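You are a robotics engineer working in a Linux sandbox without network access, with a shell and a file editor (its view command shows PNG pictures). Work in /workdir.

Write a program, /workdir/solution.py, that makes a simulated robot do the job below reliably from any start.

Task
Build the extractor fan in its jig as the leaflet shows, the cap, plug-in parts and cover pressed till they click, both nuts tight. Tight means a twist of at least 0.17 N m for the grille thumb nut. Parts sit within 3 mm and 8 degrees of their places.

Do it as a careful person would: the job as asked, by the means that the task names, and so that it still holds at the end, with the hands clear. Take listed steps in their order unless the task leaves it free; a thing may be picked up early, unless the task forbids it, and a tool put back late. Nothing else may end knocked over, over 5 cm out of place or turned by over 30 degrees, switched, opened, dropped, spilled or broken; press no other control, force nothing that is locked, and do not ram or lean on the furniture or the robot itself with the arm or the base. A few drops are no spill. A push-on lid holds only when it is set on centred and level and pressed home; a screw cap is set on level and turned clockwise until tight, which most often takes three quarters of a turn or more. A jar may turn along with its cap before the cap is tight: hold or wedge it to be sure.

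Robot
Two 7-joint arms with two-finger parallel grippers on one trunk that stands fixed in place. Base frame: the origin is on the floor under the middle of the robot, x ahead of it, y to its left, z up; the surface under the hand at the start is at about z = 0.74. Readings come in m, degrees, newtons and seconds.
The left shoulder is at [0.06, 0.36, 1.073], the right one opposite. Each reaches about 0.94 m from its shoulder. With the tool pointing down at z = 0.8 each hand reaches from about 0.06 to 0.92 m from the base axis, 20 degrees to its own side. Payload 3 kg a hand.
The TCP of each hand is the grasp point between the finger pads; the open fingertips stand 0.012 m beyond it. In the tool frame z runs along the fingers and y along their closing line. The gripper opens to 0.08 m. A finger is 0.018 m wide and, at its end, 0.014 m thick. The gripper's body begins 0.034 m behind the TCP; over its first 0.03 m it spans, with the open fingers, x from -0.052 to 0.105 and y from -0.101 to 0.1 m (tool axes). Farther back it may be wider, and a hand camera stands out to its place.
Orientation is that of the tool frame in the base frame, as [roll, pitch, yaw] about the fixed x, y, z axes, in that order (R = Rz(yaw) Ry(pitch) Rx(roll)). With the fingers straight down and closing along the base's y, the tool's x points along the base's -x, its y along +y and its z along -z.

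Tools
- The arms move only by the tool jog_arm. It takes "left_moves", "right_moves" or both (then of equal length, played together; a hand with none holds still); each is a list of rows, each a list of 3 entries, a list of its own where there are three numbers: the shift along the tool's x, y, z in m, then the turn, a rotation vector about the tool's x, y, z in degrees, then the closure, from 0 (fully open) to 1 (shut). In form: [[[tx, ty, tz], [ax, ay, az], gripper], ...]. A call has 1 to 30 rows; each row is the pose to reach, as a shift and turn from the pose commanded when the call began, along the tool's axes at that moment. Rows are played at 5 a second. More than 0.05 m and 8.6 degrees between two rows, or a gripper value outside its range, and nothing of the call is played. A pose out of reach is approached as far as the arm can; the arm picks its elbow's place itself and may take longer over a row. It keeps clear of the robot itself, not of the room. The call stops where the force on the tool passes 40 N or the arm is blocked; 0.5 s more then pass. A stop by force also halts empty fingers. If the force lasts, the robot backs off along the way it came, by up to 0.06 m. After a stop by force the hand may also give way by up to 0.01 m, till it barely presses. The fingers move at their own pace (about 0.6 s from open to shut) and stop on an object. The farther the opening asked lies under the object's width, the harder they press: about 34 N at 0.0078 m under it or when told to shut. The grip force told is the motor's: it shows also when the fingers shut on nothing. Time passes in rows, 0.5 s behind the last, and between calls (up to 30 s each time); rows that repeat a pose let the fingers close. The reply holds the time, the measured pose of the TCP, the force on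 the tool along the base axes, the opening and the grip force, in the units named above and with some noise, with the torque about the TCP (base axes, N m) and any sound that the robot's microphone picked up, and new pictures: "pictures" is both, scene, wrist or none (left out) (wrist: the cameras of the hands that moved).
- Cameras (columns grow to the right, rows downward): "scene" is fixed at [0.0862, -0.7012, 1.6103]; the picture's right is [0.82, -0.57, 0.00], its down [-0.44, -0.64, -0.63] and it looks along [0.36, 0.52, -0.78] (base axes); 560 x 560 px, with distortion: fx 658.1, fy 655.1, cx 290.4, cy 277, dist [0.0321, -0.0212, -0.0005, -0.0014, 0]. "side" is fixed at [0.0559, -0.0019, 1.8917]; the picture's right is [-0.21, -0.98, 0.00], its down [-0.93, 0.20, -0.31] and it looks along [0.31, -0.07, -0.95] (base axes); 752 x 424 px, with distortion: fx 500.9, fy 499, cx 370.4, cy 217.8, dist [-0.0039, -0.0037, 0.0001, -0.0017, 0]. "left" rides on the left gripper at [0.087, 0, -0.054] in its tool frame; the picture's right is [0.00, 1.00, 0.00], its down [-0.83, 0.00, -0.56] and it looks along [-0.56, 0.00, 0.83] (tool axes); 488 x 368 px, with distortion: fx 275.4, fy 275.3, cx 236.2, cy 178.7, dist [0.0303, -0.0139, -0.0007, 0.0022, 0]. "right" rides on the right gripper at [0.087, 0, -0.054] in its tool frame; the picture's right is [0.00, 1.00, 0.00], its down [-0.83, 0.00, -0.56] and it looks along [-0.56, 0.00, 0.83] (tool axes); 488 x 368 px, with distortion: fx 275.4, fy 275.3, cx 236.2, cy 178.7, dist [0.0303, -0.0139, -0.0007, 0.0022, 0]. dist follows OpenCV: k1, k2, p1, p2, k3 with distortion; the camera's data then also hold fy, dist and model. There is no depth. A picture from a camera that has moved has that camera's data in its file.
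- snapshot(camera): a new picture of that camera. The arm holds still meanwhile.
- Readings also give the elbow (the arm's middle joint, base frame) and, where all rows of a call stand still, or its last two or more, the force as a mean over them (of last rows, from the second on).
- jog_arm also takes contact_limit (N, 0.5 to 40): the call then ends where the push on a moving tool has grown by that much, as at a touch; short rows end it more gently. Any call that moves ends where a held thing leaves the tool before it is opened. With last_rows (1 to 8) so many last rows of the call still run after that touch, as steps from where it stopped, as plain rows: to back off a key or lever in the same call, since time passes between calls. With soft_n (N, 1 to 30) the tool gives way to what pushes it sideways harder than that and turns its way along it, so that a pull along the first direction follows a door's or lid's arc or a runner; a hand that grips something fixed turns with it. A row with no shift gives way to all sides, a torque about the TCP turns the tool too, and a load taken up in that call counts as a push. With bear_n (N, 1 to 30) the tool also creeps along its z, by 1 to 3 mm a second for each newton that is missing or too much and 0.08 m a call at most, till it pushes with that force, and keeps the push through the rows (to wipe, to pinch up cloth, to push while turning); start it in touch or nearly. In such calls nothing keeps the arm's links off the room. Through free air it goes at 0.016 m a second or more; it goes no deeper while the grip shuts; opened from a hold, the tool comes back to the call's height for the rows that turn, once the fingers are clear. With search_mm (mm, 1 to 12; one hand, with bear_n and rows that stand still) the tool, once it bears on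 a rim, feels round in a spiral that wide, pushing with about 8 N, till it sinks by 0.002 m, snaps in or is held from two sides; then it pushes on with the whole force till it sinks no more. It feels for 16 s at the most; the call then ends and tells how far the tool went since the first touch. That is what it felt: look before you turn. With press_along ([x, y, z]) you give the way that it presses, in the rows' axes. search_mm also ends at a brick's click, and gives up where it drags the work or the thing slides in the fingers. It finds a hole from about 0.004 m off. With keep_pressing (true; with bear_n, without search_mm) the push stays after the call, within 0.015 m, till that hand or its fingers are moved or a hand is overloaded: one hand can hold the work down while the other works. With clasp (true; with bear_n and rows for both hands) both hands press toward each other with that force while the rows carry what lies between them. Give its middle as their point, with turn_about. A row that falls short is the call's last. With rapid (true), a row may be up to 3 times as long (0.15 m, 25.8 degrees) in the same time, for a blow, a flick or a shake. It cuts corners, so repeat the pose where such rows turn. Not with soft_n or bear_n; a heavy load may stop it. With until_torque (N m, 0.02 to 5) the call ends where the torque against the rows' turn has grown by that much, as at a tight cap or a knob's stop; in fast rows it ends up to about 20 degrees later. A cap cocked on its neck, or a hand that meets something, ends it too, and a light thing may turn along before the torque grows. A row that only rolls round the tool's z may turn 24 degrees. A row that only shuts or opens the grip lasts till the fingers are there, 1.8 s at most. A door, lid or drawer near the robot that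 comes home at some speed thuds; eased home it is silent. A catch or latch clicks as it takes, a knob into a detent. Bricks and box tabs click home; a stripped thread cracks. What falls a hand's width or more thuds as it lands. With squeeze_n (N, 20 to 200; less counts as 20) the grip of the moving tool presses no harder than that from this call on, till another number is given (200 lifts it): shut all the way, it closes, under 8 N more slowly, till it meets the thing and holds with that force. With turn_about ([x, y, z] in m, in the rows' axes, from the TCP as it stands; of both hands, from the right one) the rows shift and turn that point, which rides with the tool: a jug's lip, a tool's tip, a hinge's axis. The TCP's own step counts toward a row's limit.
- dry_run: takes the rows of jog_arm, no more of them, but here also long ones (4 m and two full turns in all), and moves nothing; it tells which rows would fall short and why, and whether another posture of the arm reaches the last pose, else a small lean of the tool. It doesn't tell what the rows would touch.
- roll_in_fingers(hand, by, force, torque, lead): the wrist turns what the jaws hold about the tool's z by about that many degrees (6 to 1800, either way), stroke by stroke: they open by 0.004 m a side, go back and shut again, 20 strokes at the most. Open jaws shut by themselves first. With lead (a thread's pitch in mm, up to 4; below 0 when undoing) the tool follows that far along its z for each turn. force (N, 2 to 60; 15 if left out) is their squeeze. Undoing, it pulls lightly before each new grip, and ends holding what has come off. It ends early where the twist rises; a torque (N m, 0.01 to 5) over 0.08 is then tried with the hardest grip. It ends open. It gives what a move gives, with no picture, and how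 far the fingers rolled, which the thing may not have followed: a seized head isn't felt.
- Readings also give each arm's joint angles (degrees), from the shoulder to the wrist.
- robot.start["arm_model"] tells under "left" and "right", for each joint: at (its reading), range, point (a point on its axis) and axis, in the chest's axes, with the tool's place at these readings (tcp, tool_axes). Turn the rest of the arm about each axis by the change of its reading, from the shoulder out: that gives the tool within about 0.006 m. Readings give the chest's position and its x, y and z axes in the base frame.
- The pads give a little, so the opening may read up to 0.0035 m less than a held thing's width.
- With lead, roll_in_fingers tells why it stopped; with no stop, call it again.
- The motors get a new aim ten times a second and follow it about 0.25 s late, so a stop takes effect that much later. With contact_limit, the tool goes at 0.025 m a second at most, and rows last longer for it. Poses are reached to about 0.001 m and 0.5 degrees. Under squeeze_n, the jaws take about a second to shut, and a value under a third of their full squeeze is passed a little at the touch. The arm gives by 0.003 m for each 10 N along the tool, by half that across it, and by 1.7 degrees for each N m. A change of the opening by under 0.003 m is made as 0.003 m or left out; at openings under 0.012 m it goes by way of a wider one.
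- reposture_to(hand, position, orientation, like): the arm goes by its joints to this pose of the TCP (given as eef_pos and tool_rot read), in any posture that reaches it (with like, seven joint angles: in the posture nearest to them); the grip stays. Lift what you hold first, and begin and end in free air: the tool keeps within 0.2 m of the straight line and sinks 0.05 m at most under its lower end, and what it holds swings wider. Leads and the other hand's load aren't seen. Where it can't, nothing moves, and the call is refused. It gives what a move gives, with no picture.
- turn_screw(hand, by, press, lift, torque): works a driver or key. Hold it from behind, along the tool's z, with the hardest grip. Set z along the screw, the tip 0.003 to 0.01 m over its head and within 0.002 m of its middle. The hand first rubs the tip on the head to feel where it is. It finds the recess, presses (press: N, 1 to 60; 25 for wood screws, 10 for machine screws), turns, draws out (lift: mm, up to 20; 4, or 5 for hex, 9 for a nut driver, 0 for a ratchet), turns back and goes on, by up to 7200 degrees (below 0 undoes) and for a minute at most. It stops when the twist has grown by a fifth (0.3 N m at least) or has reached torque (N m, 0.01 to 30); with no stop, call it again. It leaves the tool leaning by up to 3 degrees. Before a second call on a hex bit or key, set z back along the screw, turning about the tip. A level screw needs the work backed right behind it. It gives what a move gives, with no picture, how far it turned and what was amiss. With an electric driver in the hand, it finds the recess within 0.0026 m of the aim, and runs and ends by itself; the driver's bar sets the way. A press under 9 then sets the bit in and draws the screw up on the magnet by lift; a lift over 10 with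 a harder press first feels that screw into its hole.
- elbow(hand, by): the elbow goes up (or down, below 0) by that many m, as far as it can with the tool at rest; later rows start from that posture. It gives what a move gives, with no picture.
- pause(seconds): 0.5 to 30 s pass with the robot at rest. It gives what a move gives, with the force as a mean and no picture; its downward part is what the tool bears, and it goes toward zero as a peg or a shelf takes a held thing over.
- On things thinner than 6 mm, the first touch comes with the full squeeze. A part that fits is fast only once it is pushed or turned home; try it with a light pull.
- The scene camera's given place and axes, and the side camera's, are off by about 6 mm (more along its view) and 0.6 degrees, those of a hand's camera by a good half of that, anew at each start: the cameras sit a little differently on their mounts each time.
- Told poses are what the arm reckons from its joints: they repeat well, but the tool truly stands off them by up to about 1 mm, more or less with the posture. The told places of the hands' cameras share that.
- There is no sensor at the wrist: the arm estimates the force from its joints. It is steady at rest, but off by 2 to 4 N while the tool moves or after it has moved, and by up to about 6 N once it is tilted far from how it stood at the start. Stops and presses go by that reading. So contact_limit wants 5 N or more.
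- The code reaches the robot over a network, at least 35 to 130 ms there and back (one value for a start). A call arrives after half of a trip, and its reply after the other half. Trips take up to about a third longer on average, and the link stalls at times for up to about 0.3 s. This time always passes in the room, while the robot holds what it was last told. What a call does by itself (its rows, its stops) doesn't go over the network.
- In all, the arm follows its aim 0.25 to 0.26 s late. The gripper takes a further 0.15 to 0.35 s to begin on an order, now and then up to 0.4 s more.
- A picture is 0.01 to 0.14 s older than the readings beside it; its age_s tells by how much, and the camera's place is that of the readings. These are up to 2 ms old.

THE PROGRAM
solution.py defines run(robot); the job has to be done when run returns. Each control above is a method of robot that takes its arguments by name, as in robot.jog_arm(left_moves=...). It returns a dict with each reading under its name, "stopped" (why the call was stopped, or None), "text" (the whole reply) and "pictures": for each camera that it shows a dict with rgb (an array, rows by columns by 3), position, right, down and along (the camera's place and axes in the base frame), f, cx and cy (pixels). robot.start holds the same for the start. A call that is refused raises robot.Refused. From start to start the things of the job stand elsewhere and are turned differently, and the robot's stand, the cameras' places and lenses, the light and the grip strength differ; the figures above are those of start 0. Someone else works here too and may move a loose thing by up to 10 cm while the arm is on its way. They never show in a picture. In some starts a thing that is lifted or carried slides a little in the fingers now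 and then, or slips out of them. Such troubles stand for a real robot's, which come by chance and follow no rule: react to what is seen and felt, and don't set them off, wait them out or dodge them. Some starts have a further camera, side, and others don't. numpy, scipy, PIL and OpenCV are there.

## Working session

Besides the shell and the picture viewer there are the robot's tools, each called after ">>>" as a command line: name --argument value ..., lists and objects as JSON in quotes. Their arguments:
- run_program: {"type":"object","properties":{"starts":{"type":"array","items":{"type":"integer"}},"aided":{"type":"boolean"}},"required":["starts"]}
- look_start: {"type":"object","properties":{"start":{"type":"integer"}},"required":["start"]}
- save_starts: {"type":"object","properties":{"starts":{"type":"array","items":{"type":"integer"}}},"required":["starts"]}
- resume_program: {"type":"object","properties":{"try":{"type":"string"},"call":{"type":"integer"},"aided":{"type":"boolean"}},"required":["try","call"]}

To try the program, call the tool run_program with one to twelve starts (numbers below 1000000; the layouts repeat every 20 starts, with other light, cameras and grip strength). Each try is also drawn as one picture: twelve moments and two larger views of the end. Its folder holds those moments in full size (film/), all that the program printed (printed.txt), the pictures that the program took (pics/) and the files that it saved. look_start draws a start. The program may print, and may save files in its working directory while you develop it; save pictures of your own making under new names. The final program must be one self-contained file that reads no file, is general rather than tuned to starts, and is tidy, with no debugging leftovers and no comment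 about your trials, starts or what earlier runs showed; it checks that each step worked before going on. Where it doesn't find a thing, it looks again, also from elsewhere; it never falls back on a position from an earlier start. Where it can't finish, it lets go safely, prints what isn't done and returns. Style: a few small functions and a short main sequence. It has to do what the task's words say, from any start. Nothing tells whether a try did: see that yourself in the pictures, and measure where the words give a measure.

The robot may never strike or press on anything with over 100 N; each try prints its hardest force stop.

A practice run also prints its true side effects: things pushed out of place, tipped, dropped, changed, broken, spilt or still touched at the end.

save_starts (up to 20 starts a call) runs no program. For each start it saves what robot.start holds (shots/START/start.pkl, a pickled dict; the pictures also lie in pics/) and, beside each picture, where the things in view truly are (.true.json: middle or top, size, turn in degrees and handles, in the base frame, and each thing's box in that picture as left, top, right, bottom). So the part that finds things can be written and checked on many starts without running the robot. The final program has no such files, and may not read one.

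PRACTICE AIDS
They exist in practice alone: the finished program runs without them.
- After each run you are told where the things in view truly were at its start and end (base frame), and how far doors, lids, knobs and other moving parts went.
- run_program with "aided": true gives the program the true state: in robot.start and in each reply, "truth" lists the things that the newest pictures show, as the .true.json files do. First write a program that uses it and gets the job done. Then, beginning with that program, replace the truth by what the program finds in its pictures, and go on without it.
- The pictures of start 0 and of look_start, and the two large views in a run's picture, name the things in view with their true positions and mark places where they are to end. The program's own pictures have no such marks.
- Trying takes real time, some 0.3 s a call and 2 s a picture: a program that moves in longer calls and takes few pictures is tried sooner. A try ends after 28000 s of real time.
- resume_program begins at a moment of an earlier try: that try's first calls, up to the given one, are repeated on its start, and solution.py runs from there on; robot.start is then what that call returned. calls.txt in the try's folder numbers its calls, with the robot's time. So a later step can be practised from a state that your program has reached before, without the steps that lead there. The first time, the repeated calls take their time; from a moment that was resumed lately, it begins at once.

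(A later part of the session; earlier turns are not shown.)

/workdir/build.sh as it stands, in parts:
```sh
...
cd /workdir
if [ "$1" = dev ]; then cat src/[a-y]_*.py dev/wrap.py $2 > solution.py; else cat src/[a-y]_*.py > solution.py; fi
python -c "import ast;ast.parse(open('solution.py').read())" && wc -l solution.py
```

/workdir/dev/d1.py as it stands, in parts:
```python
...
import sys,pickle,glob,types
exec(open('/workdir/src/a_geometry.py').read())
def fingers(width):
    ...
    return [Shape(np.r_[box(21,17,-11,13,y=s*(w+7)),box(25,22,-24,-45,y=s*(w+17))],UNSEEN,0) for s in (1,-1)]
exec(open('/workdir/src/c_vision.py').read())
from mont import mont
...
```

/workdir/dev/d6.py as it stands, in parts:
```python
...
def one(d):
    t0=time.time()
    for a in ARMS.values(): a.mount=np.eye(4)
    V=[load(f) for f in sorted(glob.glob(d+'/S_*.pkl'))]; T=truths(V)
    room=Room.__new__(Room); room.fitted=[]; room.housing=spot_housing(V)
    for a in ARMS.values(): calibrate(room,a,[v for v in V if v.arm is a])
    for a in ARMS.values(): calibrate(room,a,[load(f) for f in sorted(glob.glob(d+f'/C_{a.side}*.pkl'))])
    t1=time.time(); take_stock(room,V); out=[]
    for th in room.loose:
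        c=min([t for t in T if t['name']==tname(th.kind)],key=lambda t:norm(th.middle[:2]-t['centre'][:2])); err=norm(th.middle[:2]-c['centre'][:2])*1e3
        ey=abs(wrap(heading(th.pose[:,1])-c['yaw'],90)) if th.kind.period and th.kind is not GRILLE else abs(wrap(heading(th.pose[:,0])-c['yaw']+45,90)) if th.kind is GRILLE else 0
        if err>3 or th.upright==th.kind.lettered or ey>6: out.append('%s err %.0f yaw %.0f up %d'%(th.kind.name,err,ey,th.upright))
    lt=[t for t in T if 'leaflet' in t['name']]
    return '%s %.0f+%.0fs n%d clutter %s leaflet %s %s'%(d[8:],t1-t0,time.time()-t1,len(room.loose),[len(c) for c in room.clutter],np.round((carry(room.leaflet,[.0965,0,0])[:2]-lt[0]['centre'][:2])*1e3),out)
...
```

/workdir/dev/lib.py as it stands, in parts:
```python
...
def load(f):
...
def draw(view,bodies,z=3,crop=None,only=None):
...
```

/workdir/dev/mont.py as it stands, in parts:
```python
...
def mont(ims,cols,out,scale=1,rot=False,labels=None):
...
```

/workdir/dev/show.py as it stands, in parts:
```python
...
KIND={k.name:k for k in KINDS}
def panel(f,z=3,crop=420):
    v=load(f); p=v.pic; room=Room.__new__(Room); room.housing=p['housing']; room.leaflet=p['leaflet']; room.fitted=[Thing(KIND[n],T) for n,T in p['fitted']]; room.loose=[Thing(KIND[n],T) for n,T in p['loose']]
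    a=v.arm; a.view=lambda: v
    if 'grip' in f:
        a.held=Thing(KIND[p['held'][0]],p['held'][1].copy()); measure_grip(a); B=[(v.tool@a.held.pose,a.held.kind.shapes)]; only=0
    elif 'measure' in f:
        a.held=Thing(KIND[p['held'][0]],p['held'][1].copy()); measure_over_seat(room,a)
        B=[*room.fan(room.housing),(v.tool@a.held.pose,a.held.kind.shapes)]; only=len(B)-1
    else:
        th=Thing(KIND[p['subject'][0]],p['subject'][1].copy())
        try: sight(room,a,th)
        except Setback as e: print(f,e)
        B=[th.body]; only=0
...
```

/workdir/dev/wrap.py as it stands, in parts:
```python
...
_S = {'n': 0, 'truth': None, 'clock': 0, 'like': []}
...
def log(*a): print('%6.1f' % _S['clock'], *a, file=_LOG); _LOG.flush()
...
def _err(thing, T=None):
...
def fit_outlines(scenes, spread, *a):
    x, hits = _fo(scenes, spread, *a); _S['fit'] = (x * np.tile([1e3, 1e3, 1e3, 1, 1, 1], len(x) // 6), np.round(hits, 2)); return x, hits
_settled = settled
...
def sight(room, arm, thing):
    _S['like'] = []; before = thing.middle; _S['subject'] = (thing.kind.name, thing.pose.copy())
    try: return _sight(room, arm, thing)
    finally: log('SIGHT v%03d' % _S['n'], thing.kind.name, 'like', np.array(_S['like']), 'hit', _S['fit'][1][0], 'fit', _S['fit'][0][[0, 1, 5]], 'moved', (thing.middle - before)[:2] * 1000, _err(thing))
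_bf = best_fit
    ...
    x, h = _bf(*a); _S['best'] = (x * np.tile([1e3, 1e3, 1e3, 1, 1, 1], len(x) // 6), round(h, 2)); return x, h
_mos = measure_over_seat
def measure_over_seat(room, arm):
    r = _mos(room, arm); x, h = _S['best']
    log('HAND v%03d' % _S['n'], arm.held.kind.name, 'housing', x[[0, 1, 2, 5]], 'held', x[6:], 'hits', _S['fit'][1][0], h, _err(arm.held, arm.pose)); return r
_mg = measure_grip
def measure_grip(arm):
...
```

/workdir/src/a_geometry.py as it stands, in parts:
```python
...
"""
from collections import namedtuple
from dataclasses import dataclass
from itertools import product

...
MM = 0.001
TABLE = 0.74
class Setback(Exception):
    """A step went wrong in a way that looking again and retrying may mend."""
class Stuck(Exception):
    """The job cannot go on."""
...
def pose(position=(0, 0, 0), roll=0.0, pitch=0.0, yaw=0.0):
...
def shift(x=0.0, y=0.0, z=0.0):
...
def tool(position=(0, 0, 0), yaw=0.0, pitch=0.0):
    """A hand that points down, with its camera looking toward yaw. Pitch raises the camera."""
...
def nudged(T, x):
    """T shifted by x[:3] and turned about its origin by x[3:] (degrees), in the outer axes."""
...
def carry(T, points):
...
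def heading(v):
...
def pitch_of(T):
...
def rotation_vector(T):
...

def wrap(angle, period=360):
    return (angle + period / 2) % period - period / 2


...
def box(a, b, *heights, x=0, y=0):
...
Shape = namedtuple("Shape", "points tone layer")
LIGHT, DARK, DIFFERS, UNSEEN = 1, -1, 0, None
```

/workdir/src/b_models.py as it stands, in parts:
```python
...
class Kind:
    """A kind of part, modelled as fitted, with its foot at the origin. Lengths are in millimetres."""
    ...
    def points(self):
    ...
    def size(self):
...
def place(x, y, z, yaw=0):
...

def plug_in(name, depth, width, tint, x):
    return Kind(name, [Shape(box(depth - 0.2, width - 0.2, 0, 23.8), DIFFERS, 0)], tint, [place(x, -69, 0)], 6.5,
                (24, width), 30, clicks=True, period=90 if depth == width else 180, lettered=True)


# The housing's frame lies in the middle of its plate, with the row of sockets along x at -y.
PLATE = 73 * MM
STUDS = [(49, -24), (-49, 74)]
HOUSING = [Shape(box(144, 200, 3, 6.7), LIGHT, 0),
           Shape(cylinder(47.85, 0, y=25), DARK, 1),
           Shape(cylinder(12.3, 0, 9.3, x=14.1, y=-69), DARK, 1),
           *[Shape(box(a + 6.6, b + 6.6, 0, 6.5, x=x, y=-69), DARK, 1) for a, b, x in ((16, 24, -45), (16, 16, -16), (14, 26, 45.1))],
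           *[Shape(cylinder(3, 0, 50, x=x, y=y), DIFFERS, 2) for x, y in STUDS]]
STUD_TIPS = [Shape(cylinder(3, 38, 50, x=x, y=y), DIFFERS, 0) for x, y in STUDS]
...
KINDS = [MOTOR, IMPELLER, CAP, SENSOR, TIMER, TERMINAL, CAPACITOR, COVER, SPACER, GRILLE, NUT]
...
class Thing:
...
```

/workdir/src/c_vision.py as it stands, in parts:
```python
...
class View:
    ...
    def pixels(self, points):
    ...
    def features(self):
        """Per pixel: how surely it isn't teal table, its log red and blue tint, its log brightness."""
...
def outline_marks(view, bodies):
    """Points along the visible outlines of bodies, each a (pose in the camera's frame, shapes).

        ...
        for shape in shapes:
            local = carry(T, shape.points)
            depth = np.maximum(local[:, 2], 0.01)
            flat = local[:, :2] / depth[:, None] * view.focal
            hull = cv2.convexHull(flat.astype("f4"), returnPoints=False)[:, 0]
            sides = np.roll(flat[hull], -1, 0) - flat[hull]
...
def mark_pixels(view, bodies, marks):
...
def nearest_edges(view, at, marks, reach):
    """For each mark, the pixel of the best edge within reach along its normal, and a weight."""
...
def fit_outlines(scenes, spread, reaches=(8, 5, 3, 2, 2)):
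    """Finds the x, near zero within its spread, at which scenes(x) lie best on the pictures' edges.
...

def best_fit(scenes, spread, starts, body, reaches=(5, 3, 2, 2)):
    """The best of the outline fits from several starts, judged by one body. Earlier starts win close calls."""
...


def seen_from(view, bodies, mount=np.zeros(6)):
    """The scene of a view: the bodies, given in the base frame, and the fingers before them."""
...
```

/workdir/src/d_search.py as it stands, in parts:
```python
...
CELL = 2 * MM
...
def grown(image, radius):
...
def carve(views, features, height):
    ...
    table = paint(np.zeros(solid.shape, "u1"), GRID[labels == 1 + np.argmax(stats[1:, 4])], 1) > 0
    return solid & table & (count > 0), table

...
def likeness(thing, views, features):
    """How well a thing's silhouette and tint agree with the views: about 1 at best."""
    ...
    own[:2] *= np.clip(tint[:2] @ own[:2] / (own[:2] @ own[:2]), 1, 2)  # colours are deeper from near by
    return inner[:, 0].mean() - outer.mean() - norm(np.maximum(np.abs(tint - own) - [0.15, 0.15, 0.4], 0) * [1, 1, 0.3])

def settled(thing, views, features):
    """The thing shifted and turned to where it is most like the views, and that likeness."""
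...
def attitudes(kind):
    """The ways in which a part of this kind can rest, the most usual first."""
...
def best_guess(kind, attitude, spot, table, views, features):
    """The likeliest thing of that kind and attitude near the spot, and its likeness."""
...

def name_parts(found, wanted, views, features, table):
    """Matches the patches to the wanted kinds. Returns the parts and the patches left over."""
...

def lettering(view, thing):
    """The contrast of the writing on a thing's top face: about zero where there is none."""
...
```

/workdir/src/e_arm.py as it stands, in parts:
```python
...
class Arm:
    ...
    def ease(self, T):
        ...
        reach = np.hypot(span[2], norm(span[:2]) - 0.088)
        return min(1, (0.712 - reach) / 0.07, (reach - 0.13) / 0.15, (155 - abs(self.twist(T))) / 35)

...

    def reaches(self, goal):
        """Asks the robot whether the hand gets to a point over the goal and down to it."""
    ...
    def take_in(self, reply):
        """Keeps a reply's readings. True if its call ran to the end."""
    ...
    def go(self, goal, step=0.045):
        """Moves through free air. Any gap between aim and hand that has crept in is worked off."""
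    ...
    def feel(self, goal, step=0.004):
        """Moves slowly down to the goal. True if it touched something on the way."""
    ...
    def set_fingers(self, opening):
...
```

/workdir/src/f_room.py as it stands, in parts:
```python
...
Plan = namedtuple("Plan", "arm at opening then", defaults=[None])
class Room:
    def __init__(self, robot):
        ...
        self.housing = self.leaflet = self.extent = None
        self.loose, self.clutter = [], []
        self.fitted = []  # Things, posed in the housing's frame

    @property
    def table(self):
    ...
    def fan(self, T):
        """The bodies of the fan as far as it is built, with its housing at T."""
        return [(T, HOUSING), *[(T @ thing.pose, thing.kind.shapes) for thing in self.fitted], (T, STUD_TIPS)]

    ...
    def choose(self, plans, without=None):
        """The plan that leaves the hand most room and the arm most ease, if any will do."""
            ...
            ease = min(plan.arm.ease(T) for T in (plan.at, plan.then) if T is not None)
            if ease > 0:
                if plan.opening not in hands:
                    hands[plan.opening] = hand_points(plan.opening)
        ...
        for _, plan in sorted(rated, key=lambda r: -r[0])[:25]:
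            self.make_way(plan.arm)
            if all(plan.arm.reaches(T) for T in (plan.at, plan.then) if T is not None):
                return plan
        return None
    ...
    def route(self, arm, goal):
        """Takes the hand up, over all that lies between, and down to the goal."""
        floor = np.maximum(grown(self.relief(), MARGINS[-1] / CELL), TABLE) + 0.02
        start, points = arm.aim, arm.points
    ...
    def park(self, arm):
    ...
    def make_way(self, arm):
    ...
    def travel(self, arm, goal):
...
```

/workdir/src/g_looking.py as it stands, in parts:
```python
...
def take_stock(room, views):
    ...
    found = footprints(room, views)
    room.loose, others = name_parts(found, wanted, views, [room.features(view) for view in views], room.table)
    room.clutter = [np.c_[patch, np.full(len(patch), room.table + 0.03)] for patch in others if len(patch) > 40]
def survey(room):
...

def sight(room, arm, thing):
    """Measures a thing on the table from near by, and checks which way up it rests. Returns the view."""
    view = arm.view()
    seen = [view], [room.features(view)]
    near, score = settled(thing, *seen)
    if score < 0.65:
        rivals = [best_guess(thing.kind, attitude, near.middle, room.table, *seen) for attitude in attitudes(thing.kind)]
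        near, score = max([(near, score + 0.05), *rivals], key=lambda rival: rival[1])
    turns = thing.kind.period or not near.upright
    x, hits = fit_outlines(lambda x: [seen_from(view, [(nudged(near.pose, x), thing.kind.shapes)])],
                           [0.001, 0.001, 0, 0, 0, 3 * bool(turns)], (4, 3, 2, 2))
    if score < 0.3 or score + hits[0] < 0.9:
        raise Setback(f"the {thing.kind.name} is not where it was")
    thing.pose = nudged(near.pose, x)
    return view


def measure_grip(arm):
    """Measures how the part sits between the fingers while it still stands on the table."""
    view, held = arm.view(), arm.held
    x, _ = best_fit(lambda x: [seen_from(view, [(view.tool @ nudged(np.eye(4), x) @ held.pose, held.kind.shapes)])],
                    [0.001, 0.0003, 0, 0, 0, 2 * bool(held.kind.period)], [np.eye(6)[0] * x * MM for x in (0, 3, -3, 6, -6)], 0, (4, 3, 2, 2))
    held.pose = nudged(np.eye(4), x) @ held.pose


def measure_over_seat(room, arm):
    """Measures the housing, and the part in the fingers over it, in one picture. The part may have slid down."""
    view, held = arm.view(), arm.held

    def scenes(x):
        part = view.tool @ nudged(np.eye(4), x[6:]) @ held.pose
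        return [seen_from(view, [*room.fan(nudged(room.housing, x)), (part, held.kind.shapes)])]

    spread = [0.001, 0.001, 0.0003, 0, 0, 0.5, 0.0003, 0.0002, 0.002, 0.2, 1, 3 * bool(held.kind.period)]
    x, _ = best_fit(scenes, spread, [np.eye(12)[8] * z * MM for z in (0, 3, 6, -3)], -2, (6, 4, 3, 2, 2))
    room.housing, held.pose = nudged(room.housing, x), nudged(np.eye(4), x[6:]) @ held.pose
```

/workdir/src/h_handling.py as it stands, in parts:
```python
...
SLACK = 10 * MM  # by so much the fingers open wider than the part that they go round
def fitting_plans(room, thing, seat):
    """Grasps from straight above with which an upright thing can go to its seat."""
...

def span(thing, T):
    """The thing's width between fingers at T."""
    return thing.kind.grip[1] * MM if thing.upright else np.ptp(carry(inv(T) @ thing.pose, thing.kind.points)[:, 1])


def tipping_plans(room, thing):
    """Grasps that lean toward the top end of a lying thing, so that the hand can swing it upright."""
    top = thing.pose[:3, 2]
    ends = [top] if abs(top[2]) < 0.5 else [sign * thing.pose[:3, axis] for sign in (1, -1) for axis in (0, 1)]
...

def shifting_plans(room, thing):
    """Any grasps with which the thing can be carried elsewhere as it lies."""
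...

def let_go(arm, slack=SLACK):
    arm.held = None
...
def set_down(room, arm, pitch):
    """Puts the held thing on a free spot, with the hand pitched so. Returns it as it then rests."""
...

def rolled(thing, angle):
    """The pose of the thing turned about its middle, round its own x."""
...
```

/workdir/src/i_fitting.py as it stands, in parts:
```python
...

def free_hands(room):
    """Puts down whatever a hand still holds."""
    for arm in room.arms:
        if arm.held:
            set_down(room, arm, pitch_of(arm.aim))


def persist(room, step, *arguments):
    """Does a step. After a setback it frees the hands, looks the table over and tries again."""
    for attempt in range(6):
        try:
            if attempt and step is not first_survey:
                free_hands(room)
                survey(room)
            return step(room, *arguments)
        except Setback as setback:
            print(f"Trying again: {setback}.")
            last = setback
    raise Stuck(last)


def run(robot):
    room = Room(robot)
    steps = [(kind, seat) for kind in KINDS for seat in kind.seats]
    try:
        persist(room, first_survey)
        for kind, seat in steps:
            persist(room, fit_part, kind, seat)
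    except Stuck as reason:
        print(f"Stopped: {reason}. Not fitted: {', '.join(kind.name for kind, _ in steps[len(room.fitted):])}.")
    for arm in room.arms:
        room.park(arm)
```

```bash
cd /workdir && python - <<'E'
p='src/b_models.py'; s=open(p).read()
s=s.replace("Shape(box(144, 200, 3, 6.7), LIGHT, 0)","Shape(box(144, 200, 7), LIGHT, 0)")
open(p,'w').write(s)
p='src/c_vision.py'; s=open(p).read()
s=s.replace("""            local = carry(T, shape.points)
            depth""","""            local = carry(T, shape.points)
            if not np.ptp(shape.points[:, 2]) and local[0] @ T[:3, 2] > 0:
                continue  # a flat face, turned away
            depth""")
open(p,'w').write(s)
E
cd dev && python - <<'E'
from show import *
fs=[f for d in ('023_start30','020_start20') for f in sorted(glob.glob('../runs/%s/v*'%d)) if 'sight' in f or 'measure' in f]
P=[]
for f in fs:
    p=pickle.load(open(f,'rb')); n=(p['subject'] if 'sight' in f else p['held'])[0]
    if KIND[n].lettered: P.append((f,n))
print(len(P),[f[8:] for f,n in P])
ims=[]
for n in (43,45,46,53,54,44,52,42):
    v=load(glob.glob('../runs/023_start30/v%03d*'%n)[0]); p=v.pic
    T=p['subject'][1] if 'sight' in v.name else v.tool@p['held'][1]
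    c=v.pixels(carry(T,[0,0,.012]))
    ims.append(cv2.resize(cv2.getRectSubPix((255*(p['rgb']/255.)**.6).astype('u1'),(100,100),tuple(map(float,c))),None,fx=4.5,fy=4.5,interpolation=cv2.INTER_CUBIC))
mont(ims,4,'v/a.png',1,True,list('12345678'))
E
```

```text
38 ['023_start30/v042_sight.pkl', '023_start30/v043_measure_grip.pkl', '023_start30/v044_sight.pkl', '023_start30/v045_measure_grip.pkl', '023_start30/v046_measure_over_seat.pkl', '023_start30/v047_sight.pkl', '023_start30/v048_measure_grip.pkl', '023_start30/v049_sight.pkl', '023_start30/v050_sight.pkl', '023_start30/v051_measure_grip.pkl', '023_start30/v052_sight.pkl', '023_start30/v053_measure_grip.pkl', '023_start30/v054_measure_over_seat.pkl', '023_start30/v055_measure_over_seat.pkl', '023_start30/v056_sight.pkl', '023_start30/v067_sight.pkl', '023_start30/v078_sight.pkl', '023_start30/v089_sight.pkl', '023_start30/v100_sight.pkl', '023_start30/v111_sight.pkl', '020_start20/v040_sight.pkl', '020_start20/v051_sight.pkl', '020_start20/v072_sight.pkl', '020_start20/v083_sight.pkl', '020_start20/v084_sight.pkl', '020_start20/v085_sight.pkl', '020_start20/v086_measure_in_hand.pkl', '020_start20/v087_sight.pkl', '020_start20/v088_sight.pkl', '020_start20/v089_sight.pkl', '020_start20/v090_measure_in_hand.pkl', '020_start20/v091_measure_in_hand.pkl', '020_start20/v092_measure_in_hand.pkl', '020_start20/v103_sight.pkl', '020_start20/v114_sight.pkl', '020_start20/v125_sight.pkl', '020_start20/v136_sight.pkl', '020_start20/v147_sight.pkl']
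```

View /workdir/dev/v/a.png

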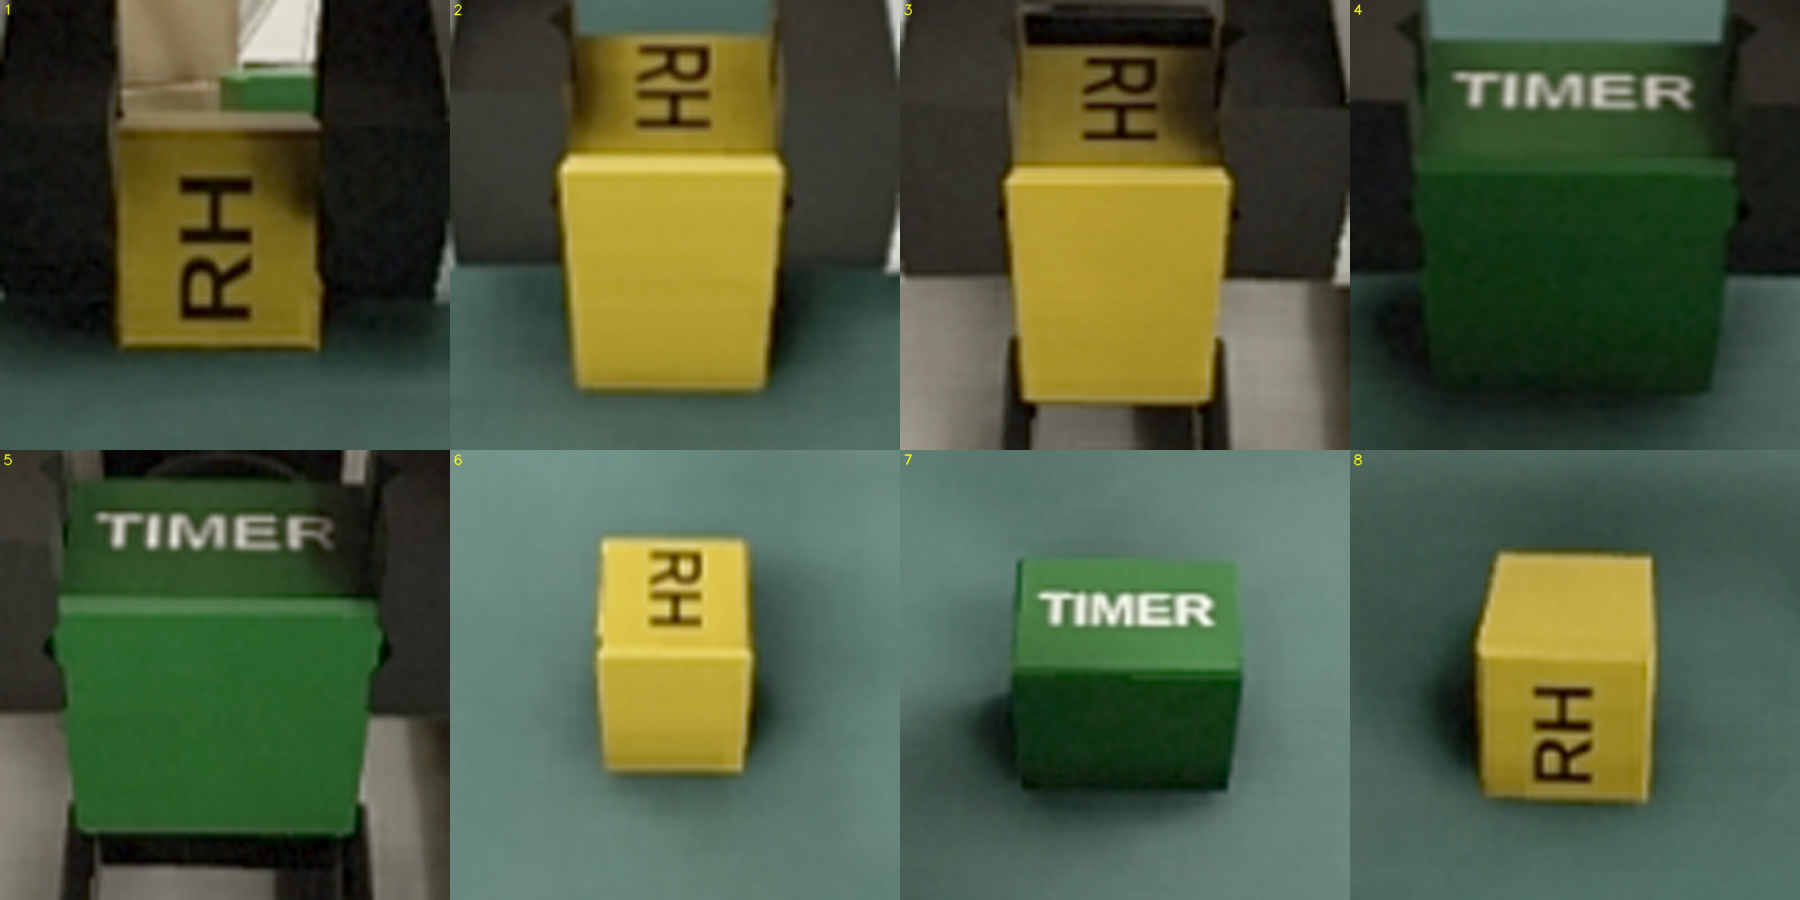

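```bash
cd /workdir && python - <<'E'
p='src/b_models.py'; s=open(p).read()
old=s[s.index("def plug_in("):s.index("# The housing's frame")]
new='''def plug_in(name, a, b, tint, x, c=0.7):
    body = np.r_[box(a - 2 * c, b - 2 * c, 0, 24), box(a, b - 2 * c, c, 24 - c), box(a - 2 * c, b, c, 24 - c)]
    return Kind(name, [Shape(body, DIFFERS, 0), Shape(box(a - 2 * c, b - 2 * c, 24), DIFFERS, 1)], tint, [place(x, -69, 0)], 6.5,
                (24, b), 30, clicks=True, period=90 if a == b else 180, lettered=True)


'''
s=s.replace(old,new); open(p,'w').write(s)
E
cd dev && cat > d10.py <<'E'
from show import *
fs=[f for d in ('023_start30','020_start20') for f in sorted(glob.glob('../runs/%s/v*'%d)) if 'sight' in f or 'grip' in f]
for c in (0.1,0.3,0.5,0.7,0.9,1.1):
    R=[]
    for f in fs:
        v=load(f); p=v.pic; n,T=(p['subject'] if 'sight' in f else p['held'])
        if not KIND[n].lettered: continue
        if 'grip' in f: T=v.tool@T
        k=KIND[n]; k=plug_in(n,*(k.size[:2]*1e3),k.tint,0,c)
        sc=lambda x:[seen_from(v,[(nudged(T,x),k.shapes)])]
        x,h=fit_outlines(sc,[.002,.002,0.0005,0,0,3],(6,4,3,2,2))
        vv,B=sc(x)[0]; m=outline_marks(v,B); at=mark_pixels(v,B,m); e,w=nearest_edges(v,at,m,2); r=((at-e)*m[:,4:6]).sum(1)
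        ok=(w>.5)&(abs(r)<1.5)
        R.append((h[0],np.sqrt(np.mean(r[ok]**2)),np.mean(r[ok]),x[2]*1e3))
    R=np.array(R); print(c,R.mean(0),np.median(R,0),np.sort(R[:,0])[:6])
E
python d10.py
```

```text
0.1 [ 0.76  0.47 -0.02  0.17] [ 0.83  0.44 -0.05  0.15] [0.15 0.19 0.25 0.28 0.57 0.57]
0.3 [ 0.74  0.49 -0.09  0.23] [ 0.8   0.48 -0.1   0.21] [0.15 0.19 0.23 0.25 0.4  0.61]
0.5 [ 0.72  0.45 -0.09  0.21] [ 0.78  0.43 -0.11  0.11] [0.15 0.18 0.22 0.23 0.54 0.58]
0.7 [ 0.69  0.46 -0.12  0.17] [ 0.73  0.45 -0.15  0.19] [0.14 0.18 0.23 0.27 0.58 0.59]
0.9 [ 0.65  0.52 -0.21  0.17] [ 0.67  0.5  -0.28  0.21] [0.14 0.16 0.23 0.31 0.44 0.51]
1.1 [ 0.61  0.48 -0.16  0.2 ] [ 0.67  0.46 -0.2   0.26] [0.14 0.16 0.2  0.22 0.44 0.45]
```

```bash
cd /workdir/dev && cat > d11.py <<'E'
from show import *
fs=[f for d in ('023_start30','020_start20') for f in sorted(glob.glob('../runs/%s/v*'%d)) if 'sight' in f or 'grip' in f]
c=0.4; ims=[];L=[]
for f in fs:
    v=load(f); p=v.pic; n,T=(p['subject'] if 'sight' in f else p['held'])
    if not KIND[n].lettered: continue
    if 'grip' in f: T=v.tool@T
    k=KIND[n]; k=plug_in(n,*(k.size[:2]*1e3),k.tint,0,c)
    sc=lambda x:[seen_from(v,[(nudged(T,x),k.shapes)])]
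    x,h=fit_outlines(sc,[.002,.002,0.0005,0,0,3],(6,4,3,2,2))
    ims.append(draw(*sc(x)[0],z=3,crop=270,only=0)); L.append(f[8:11]+f[19:24]+' %.2f'%h[0])
mont(ims,7,'v/a.png',1,True,L)
E
python d11.py
```

```text
(no output)
```

View /workdir/dev/v/a.png

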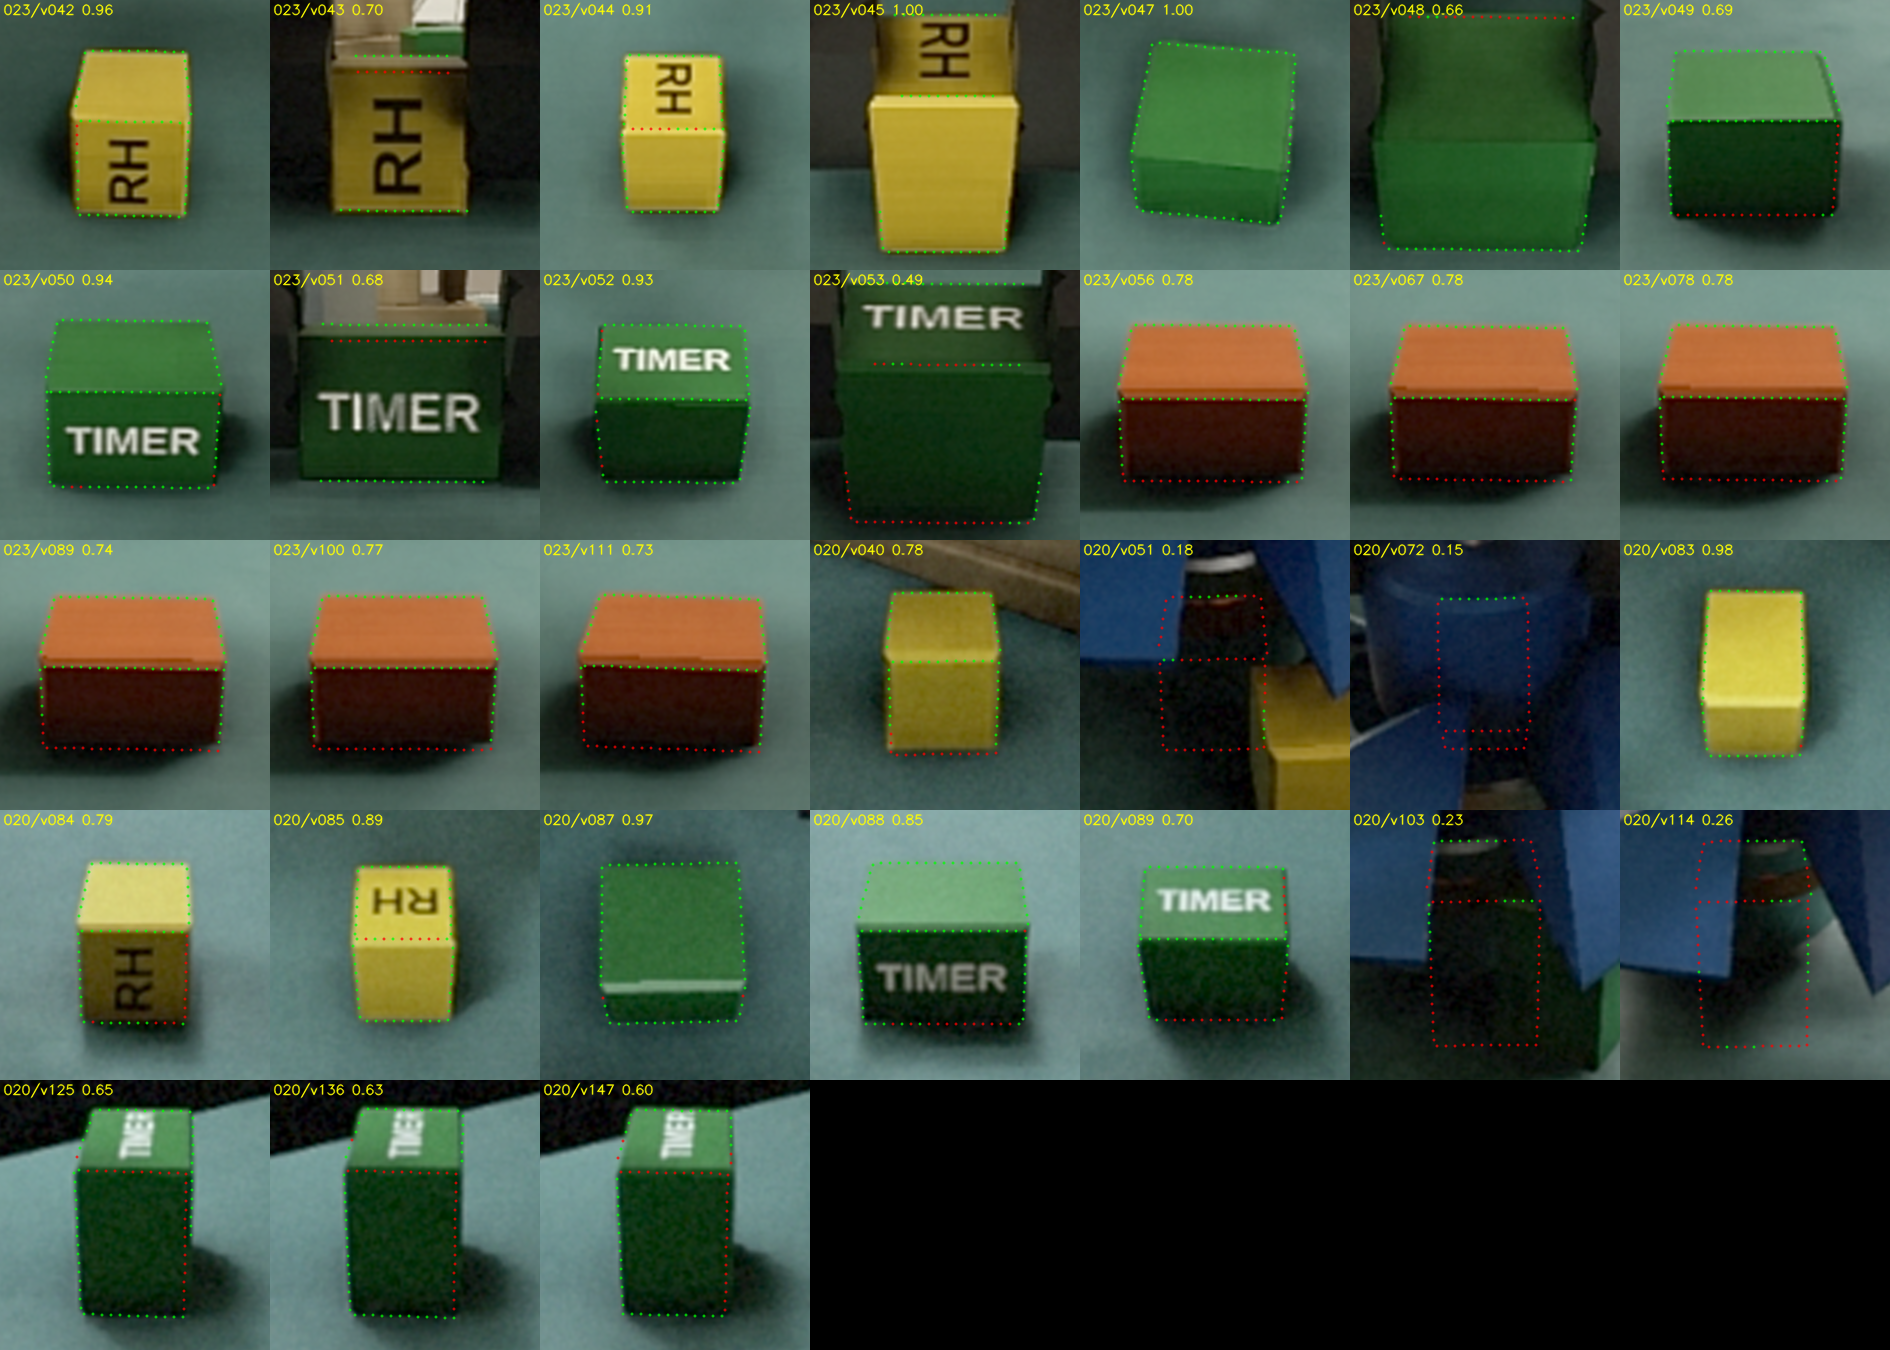

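```bash
cd /workdir && python - <<'E'
def sub(p,old,new):
    s=open(p).read(); assert old in s,(p,old); open(p,'w').write(s.replace(old,new))
def between(p,a,b,new):
    s=open(p).read(); i=s.index(a); j=s.index(b,i) if b else len(s); open(p,'w').write(s[:i]+new+s[j:])
between('src/b_models.py',"def plug_in(","# The housing's frame",'''def plug_in(name, depth, width, tint, x):
    shapes = [Shape(box(depth - 0.2, width - 0.2, 0, 23.8), DIFFERS, 0), Shape(box(depth - 0.4, width - 0.4, 23.8), DIFFERS, 1)]
    return Kind(name, shapes, tint, [place(x, -69, 0)], 6.5, (24, width), 30, clicks=True, period=90 if depth == width else 180, lettered=True)


''')
sub('src/a_geometry.py',"from collections import namedtuple\n","from collections import namedtuple\nfrom contextlib import suppress\n")
sub('src/a_geometry.py',"LIGHT, DARK, DIFFERS, UNSEEN = 1, -1, 0, None\n",'''LIGHT, DARK, DIFFERS, UNSEEN = 1, -1, 0, None


def unseen(shapes):
    return [shape._replace(tone=UNSEEN) for shape in shapes]
''')
sub('src/d_search.py',"""    return inner[:, 0].mean() - outer.mean() - norm(np.maximum(np.abs(tint - own) - [0.15, 0.15, 0.4], 0) * [1, 1, 0.3])""",
"""    weights = [1, 1, 0.3 if norm(own[:2]) < 0.5 else 0]  # a coloured thing may be as dark as it likes
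    return inner[:, 0].mean() - outer.mean() - norm(np.maximum(np.abs(tint - own) - [0.15, 0.15, 0.4], 0) * weights)""")
between('src/d_search.py',"def name_parts(","def lettering(",'''def name_parts(found, wanted, views, features, table, doubts):
    """Matches the patches to the wanted kinds. Returns the parts and the patches left over.

    A kind counts for less at a place where it is among the doubts.
    """
    things, scores = {}, np.zeros((len(found), len(wanted)))
    for (k, patch), kind in product(enumerate(found), set(wanted)):
        columns = [other is kind for other in wanted]
        trust = 0.5 ** sum(doubt.kind is kind and norm(doubt.middle[:2] - patch.mean(0)) < 0.02 for doubt in doubts)
        for rank, attitude in enumerate(attitudes(kind)):
            if 0.2 < len(patch) * CELL ** 2 / np.prod(np.ptp(carry(attitude, kind.points), axis=0)[:2]) < 2.5:
                thing, score = best_guess(kind, attitude, patch.mean(0), table, views, features)
                score = trust * (score - 0.3 - rank * (0.05 if kind.lettered else 0.12))
                if score > scores[k, columns].max():
                    things[k, kind], scores[k, columns] = thing, score
    pairs = {k: wanted[n] for k, n in zip(*linear_sum_assignment(-scores ** 2)) if scores[k, n]}
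    return [things[pair] for pair in pairs.items()], [patch for k, patch in enumerate(found) if k not in pairs]


''')
sub('src/d_search.py',"    return solid & table & (count > 0), table","    return solid & (count > 0) & (grown(np.uint8(~table), 5) == 0), table")
sub('src/e_arm.py',"(reach - 0.13) / 0.15","(reach - 0.24) / 0.1")
sub('src/e_arm.py','''    def reaches(self, goal):''','''    def raise_elbow(self):
        """Brings back an elbow that has swung far to the side."""
        if abs(self.reply[f"{self.side}_joint angles"][2]) > 45:
            self.take_in(self.robot.elbow(hand=self.side, by=0.2))

    def reaches(self, goal):''')
sub('src/f_room.py',"        self.loose, self.clutter = [], []\n","        self.loose, self.clutter = [], []\n        self.doubts, self.tried = [], []  # Things that a near look did not bear out; Plans that came to nothing\n")
sub('src/f_room.py',"""        return [(T, HOUSING), *[(T @ thing.pose, thing.kind.shapes) for thing in self.fitted], (T, STUD_TIPS)]""",
"""        parts = [(T @ thing.pose, unseen(thing.kind.shapes) if thing.pose[2, 3] < 0 else thing.kind.shapes) for thing in self.fitted]
        return [(T, HOUSING), *parts, (T, STUD_TIPS)]""")
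sub('src/f_room.py',"            if ease > 0:\n","            if ease > 0 and not any(plan.arm is old.arm and alike(plan.at, old.at) for old in self.tried):\n")
sub('src/f_room.py',"            self.make_way(plan.arm)\n            if all(","            self.make_way(plan.arm)\n            plan.arm.raise_elbow()\n            if all(")
sub('src/f_room.py',"MARGINS[-1] / CELL), TABLE) + 0.02","MARGINS[-1] / CELL), TABLE + 0.025) + 0.02")
sub('src/a_geometry.py',"def wrap(angle",'''def alike(A, B):
    return norm((A - B)[:3, 3]) < 8 * MM and norm(rotation_vector(A @ inv(B))) < 10


def wrap(angle''')
sub('src/g_looking.py',"for view in views], room.table)","for view in views], room.table, room.doubts)")
between('src/g_looking.py',"def sight(",None,'''def sight(room, arm, thing):
    """Measures a thing on the table from near by, and checks which way up it rests. Returns the view."""
    view, kind = arm.view(), thing.kind
    seen = [view], [room.features(view)]
    near, score = settled(thing, *seen)
    rivals = [best_guess(kind, attitude, near.middle, room.table, *seen)[0] for attitude in attitudes(kind) if score < 0.65]
    fits = []
    for guess in (thing, near, *rivals):
        x, hits = fit_outlines(lambda x: [seen_from(view, [(nudged(guess.pose, x), kind.shapes)])],
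                               [0.001, 0.001, 0, 0, 0, 3 * bool(kind.period or not guess.upright)], (5, 3, 2, 2))
        T = nudged(guess.pose, x)
        fits.append((hits[0] + likeness(Thing(kind, T), *seen) - 0.1 * (guess in rivals), T))
    score, T = max(fits, key=lambda fit: fit[0])
    if score < 0.9:
        room.doubts.append(thing)
        raise Setback(f"the {kind.name} is not where it was")
    thing.pose = T
    return view


def measure_held(arm, view, spread, axis, offsets):
    """Fits the pose of the part between the fingers, from several offsets (mm) along one of the tool's axes."""
    held = arm.held
    x, _ = best_fit(lambda x: [seen_from(view, [(view.tool @ nudged(np.eye(4), x) @ held.pose, held.kind.shapes)])],
                    [*spread, 2 * bool(held.kind.period)], [np.eye(6)[axis] * offset * MM for offset in offsets])
    held.pose = nudged(np.eye(4), x) @ held.pose


def measure_grip(arm):
    """Measures how the part sits between the fingers while it still stands on the table."""
    measure_held(arm, arm.view(), [0.001, 0.0003, 0, 0, 0], 0, (0, 3, -3, 6, -6))


def measure_over_seat(room, arm):
    """Measures the part in the fingers, which may have slid down, and the housing under it in one picture."""
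    view = arm.view()
    measure_held(arm, view, [0.0003, 0.0002, 0.002, 0.2, 1], 2, (0, 3, 6, -3))
    part = view.tool @ arm.held.pose, unseen(arm.held.kind.shapes)
    x, _ = fit_outlines(lambda x: [seen_from(view, [*room.fan(nudged(room.housing, x)), part])], [0.001, 0.001, 0.0003, 0, 0, 0.5])
    room.housing = nudged(room.housing, x)
''')
between('src/c_vision.py',"def best_fit(","def seen_from(",'''def best_fit(scenes, spread, starts):
    """The best of the first body's outline fits from several starts. The first start wins close calls."""
    fits = []
    for start in starts:
        x, hits = fit_outlines(lambda x: scenes(start + x), spread, (4, 3, 2, 2))
        fits.append((hits[0] - 0.1 * bool(fits), start + x, hits[0]))
    return max(fits, key=lambda fit: fit[0])[1:]


''')
between('src/h_handling.py',"def span(","def tipping_plans(",'''def span(thing, T):
    """The width of as much of the thing as stands between fingers at T."""
    points = carry(thing.pose, thing.kind.points)
    between = points[:, 2] >= min(T[2, 3] - 12 * MM, points[:, 2].max())
    return np.ptp(carry(inv(T), points[between])[:, 1])


''')
between('src/h_handling.py',"def shifting_plans(","def let_go(",'''def shifting_plans(room, thing, skew):
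    """Grasps, so many degrees askew, with which the thing can be carried elsewhere as it lies."""
    tips = room.table + MM * (thing.kind.grip[0] - 12 if thing.upright else 2.5)
    yaw = heading(thing.pose[:, 0 if abs(thing.pose[2, 2]) > 0.5 else 2])
    plans = []
    for pitch, turn, sign in product((0, 15, -15, 30, -30, 45), range(0, 360, 90), {skew, -skew}):
        T = tool(thing.middle, yaw + turn + sign, pitch) @ shift(z=-5 * MM)
        T[2, 3] += tips - carry(T, box(18, 0, 12))[:, 2].min()
        plans += [Plan(arm, T, span(thing, T) + SLACK) for arm in room.arms if span(thing, T) < 0.06]
    return plans


def approach(room, plan, thing):
    """Hovers over the planned grasp and measures the thing. Returns the grasp as it now lies, and the view."""
    grip = inv(thing.pose) @ plan.at
    plan.arm.opening = plan.opening
    room.tried.append(plan)
    room.travel(plan.arm, shift(z=0.045) @ plan.at)
    view = sight(room, plan.arm, thing)
    return thing.pose @ grip, view


def take(room, arm, thing, grasp):
    """Goes down to the grasp from over it and shuts the fingers on the thing."""
    width = span(thing, grasp)
    arm.go(shift(z=0.025) @ grasp)
    if arm.feel(grasp, 0.005):
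        raise Setback(f"the hand met something on its way to the {thing.kind.name}")
    arm.set_fingers(0)
    if not min(width, *thing.kind.size) - 4 * MM < arm.width < width + 4 * MM:
        arm.set_fingers(width + SLACK)
        raise Setback(f"the fingers missed the {thing.kind.name}")
    arm.held = Thing(thing.kind, inv(arm.pose) @ thing.pose)
    arm.held.pose[1, 3] -= arm.held.middle[1]
    room.loose.remove(thing)
    room.tried.clear()
    measure_grip(arm)


''')
between('src/h_handling.py',"def rolled(",None,'''def move_aside(room, thing):
    """Carries the thing, as it lies, to where there is more room. Returns it as it then rests."""
    for skew in (0, 12, 25, 45):
        plan = room.choose(shifting_plans(room, thing, skew), thing)
        if plan:
            grasp, _ = approach(room, plan, thing)
            if not upset(plan, grasp):
                take(room, plan.arm, thing, grasp)
                return set_down(room, plan.arm, pitch_of(plan.at))
            return thing
    raise Setback(f"no hand gets at the {thing.kind.name}")


def upset(plan, grasp):
    """True if the near look has changed the grasp so much that it must be planned anew."""
    return norm(rotation_vector(grasp @ inv(plan.at))) > 15 or norm((grasp - plan.at)[:3, 3]) > 0.012


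def rolled(thing, angle):
    """The pose of the thing turned about its middle, round its own x."""
    middle = shift(z=thing.kind.size[2] / 2)
    return thing.pose @ middle @ pose(roll=angle) @ inv(middle)


def fetch(room, thing, seat):
    """Gets the thing upright into a hand. Returns that arm and the thing's pose once fitted, in the housing's frame."""
    kind = thing.kind
    every_way = list(range(0, 360, 90 if kind.size[1] > 0.02 else 180)) if kind.lettered else [0]
    ways = every_way  # turns about its x that may bring its lettered end to its top
    for _ in range(14):
        for way in sorted(ways, key=lambda way: rolled(thing, way)[2, 2] < -0.5):
            trial = Thing(kind, rolled(thing, way))
            plan = room.choose(fitting_plans(room, trial, seat) if trial.upright else tipping_plans(room, trial), thing)
            if plan:
                break
        else:
            thing = move_aside(room, thing)
            continue
        thing.pose, ways = trial.pose, [(other - way) % 360 for other in ways]
        grasp, view = approach(room, plan, thing)
        if upset(plan, grasp):
            ways = every_way
        elif kind.lettered and thing.pose[2, 2] > -0.5 and not lettering(view, thing) > 0.06:
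            ways = [other for other in ways if other] or every_way
        else:
            take(room, plan.arm, thing, grasp)
            if thing.upright:
                return plan.arm, inv(room.housing) @ plan.then @ inv(grasp) @ thing.pose
            thing, ways = set_down(room, plan.arm, 52), every_way
    raise Setback(f"the {kind.name} could not be stood upright")
''')
between('src/i_fitting.py',"def free_hands(",None,'''def free_hands(room):
    """Puts down whatever a hand still holds."""
    for arm in room.arms:
        if arm.held:
            set_down(room, arm, pitch_of(arm.aim))


def persist(room, step, *arguments):
    """Does a step. After a setback it frees the hands, looks the table over and tries again."""
    for attempt in range(6):
        try:
            if attempt and step is not first_survey:
                free_hands(room)
                survey(room)
            return step(room, *arguments)
        except Setback as setback:
            print(f"Trying again: {setback}.")
            last = setback
    raise Stuck(last)


def run(robot):
    room = Room(robot)
    steps = [(kind, seat) for kind in KINDS for seat in kind.seats]
    try:
        persist(room, first_survey)
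        for kind, seat in steps:
            persist(room, fit_part, kind, seat)
    except (Stuck, robot.Refused) as reason:
        print(f"Stopped: {reason}. Not fitted: {', '.join(kind.name for kind, _ in steps[len(room.fitted):])}.")
        with suppress(Setback, Stuck):
            free_hands(room)
    for arm in room.arms:
        with suppress(Setback):
            room.park(arm)
''')
between('dev/wrap.py',"_mos = measure_over_seat","_mg = measure_grip",'''_mos = measure_over_seat
def measure_over_seat(room, arm):
    r = _mos(room, arm); x, h = _S['best']
    log('HAND v%03d' % _S['n'], arm.held.kind.name, 'housing', _S['fit'][0][[0, 1, 2, 5]], 'held', x, 'hits', _S['fit'][1][0], h, _err(arm.held, arm.pose)); return r
''')
sub('dev/wrap.py',"""    _S['like'] = []; before""","""    _S['fits'] = []; _S['like'] = []; before""")
sub('dev/wrap.py',"np.round(hits, 2)); return x, hits","np.round(hits, 2)); _S.get('fits', []).append(round(hits[0], 2)); return x, hits")
sub('dev/wrap.py',"'hit', _S['fit'][1][0], 'fit', _S['fit'][0][[0, 1, 5]], 'moved'","'hits', np.array(_S['fits']), 'moved'")
sub('dev/show.py',"room.housing=p['housing'];","room.doubts=[]; room.housing=p['housing'];")
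sub('dev/d6.py',"room.fitted=[];","room.fitted=[]; room.doubts=[];")
E
./build.sh dev && cd dev && python show.py 023_start30 54 55 56 67 49 53 31 30 46 28 25 23
```

```text
1265 solution.py
```

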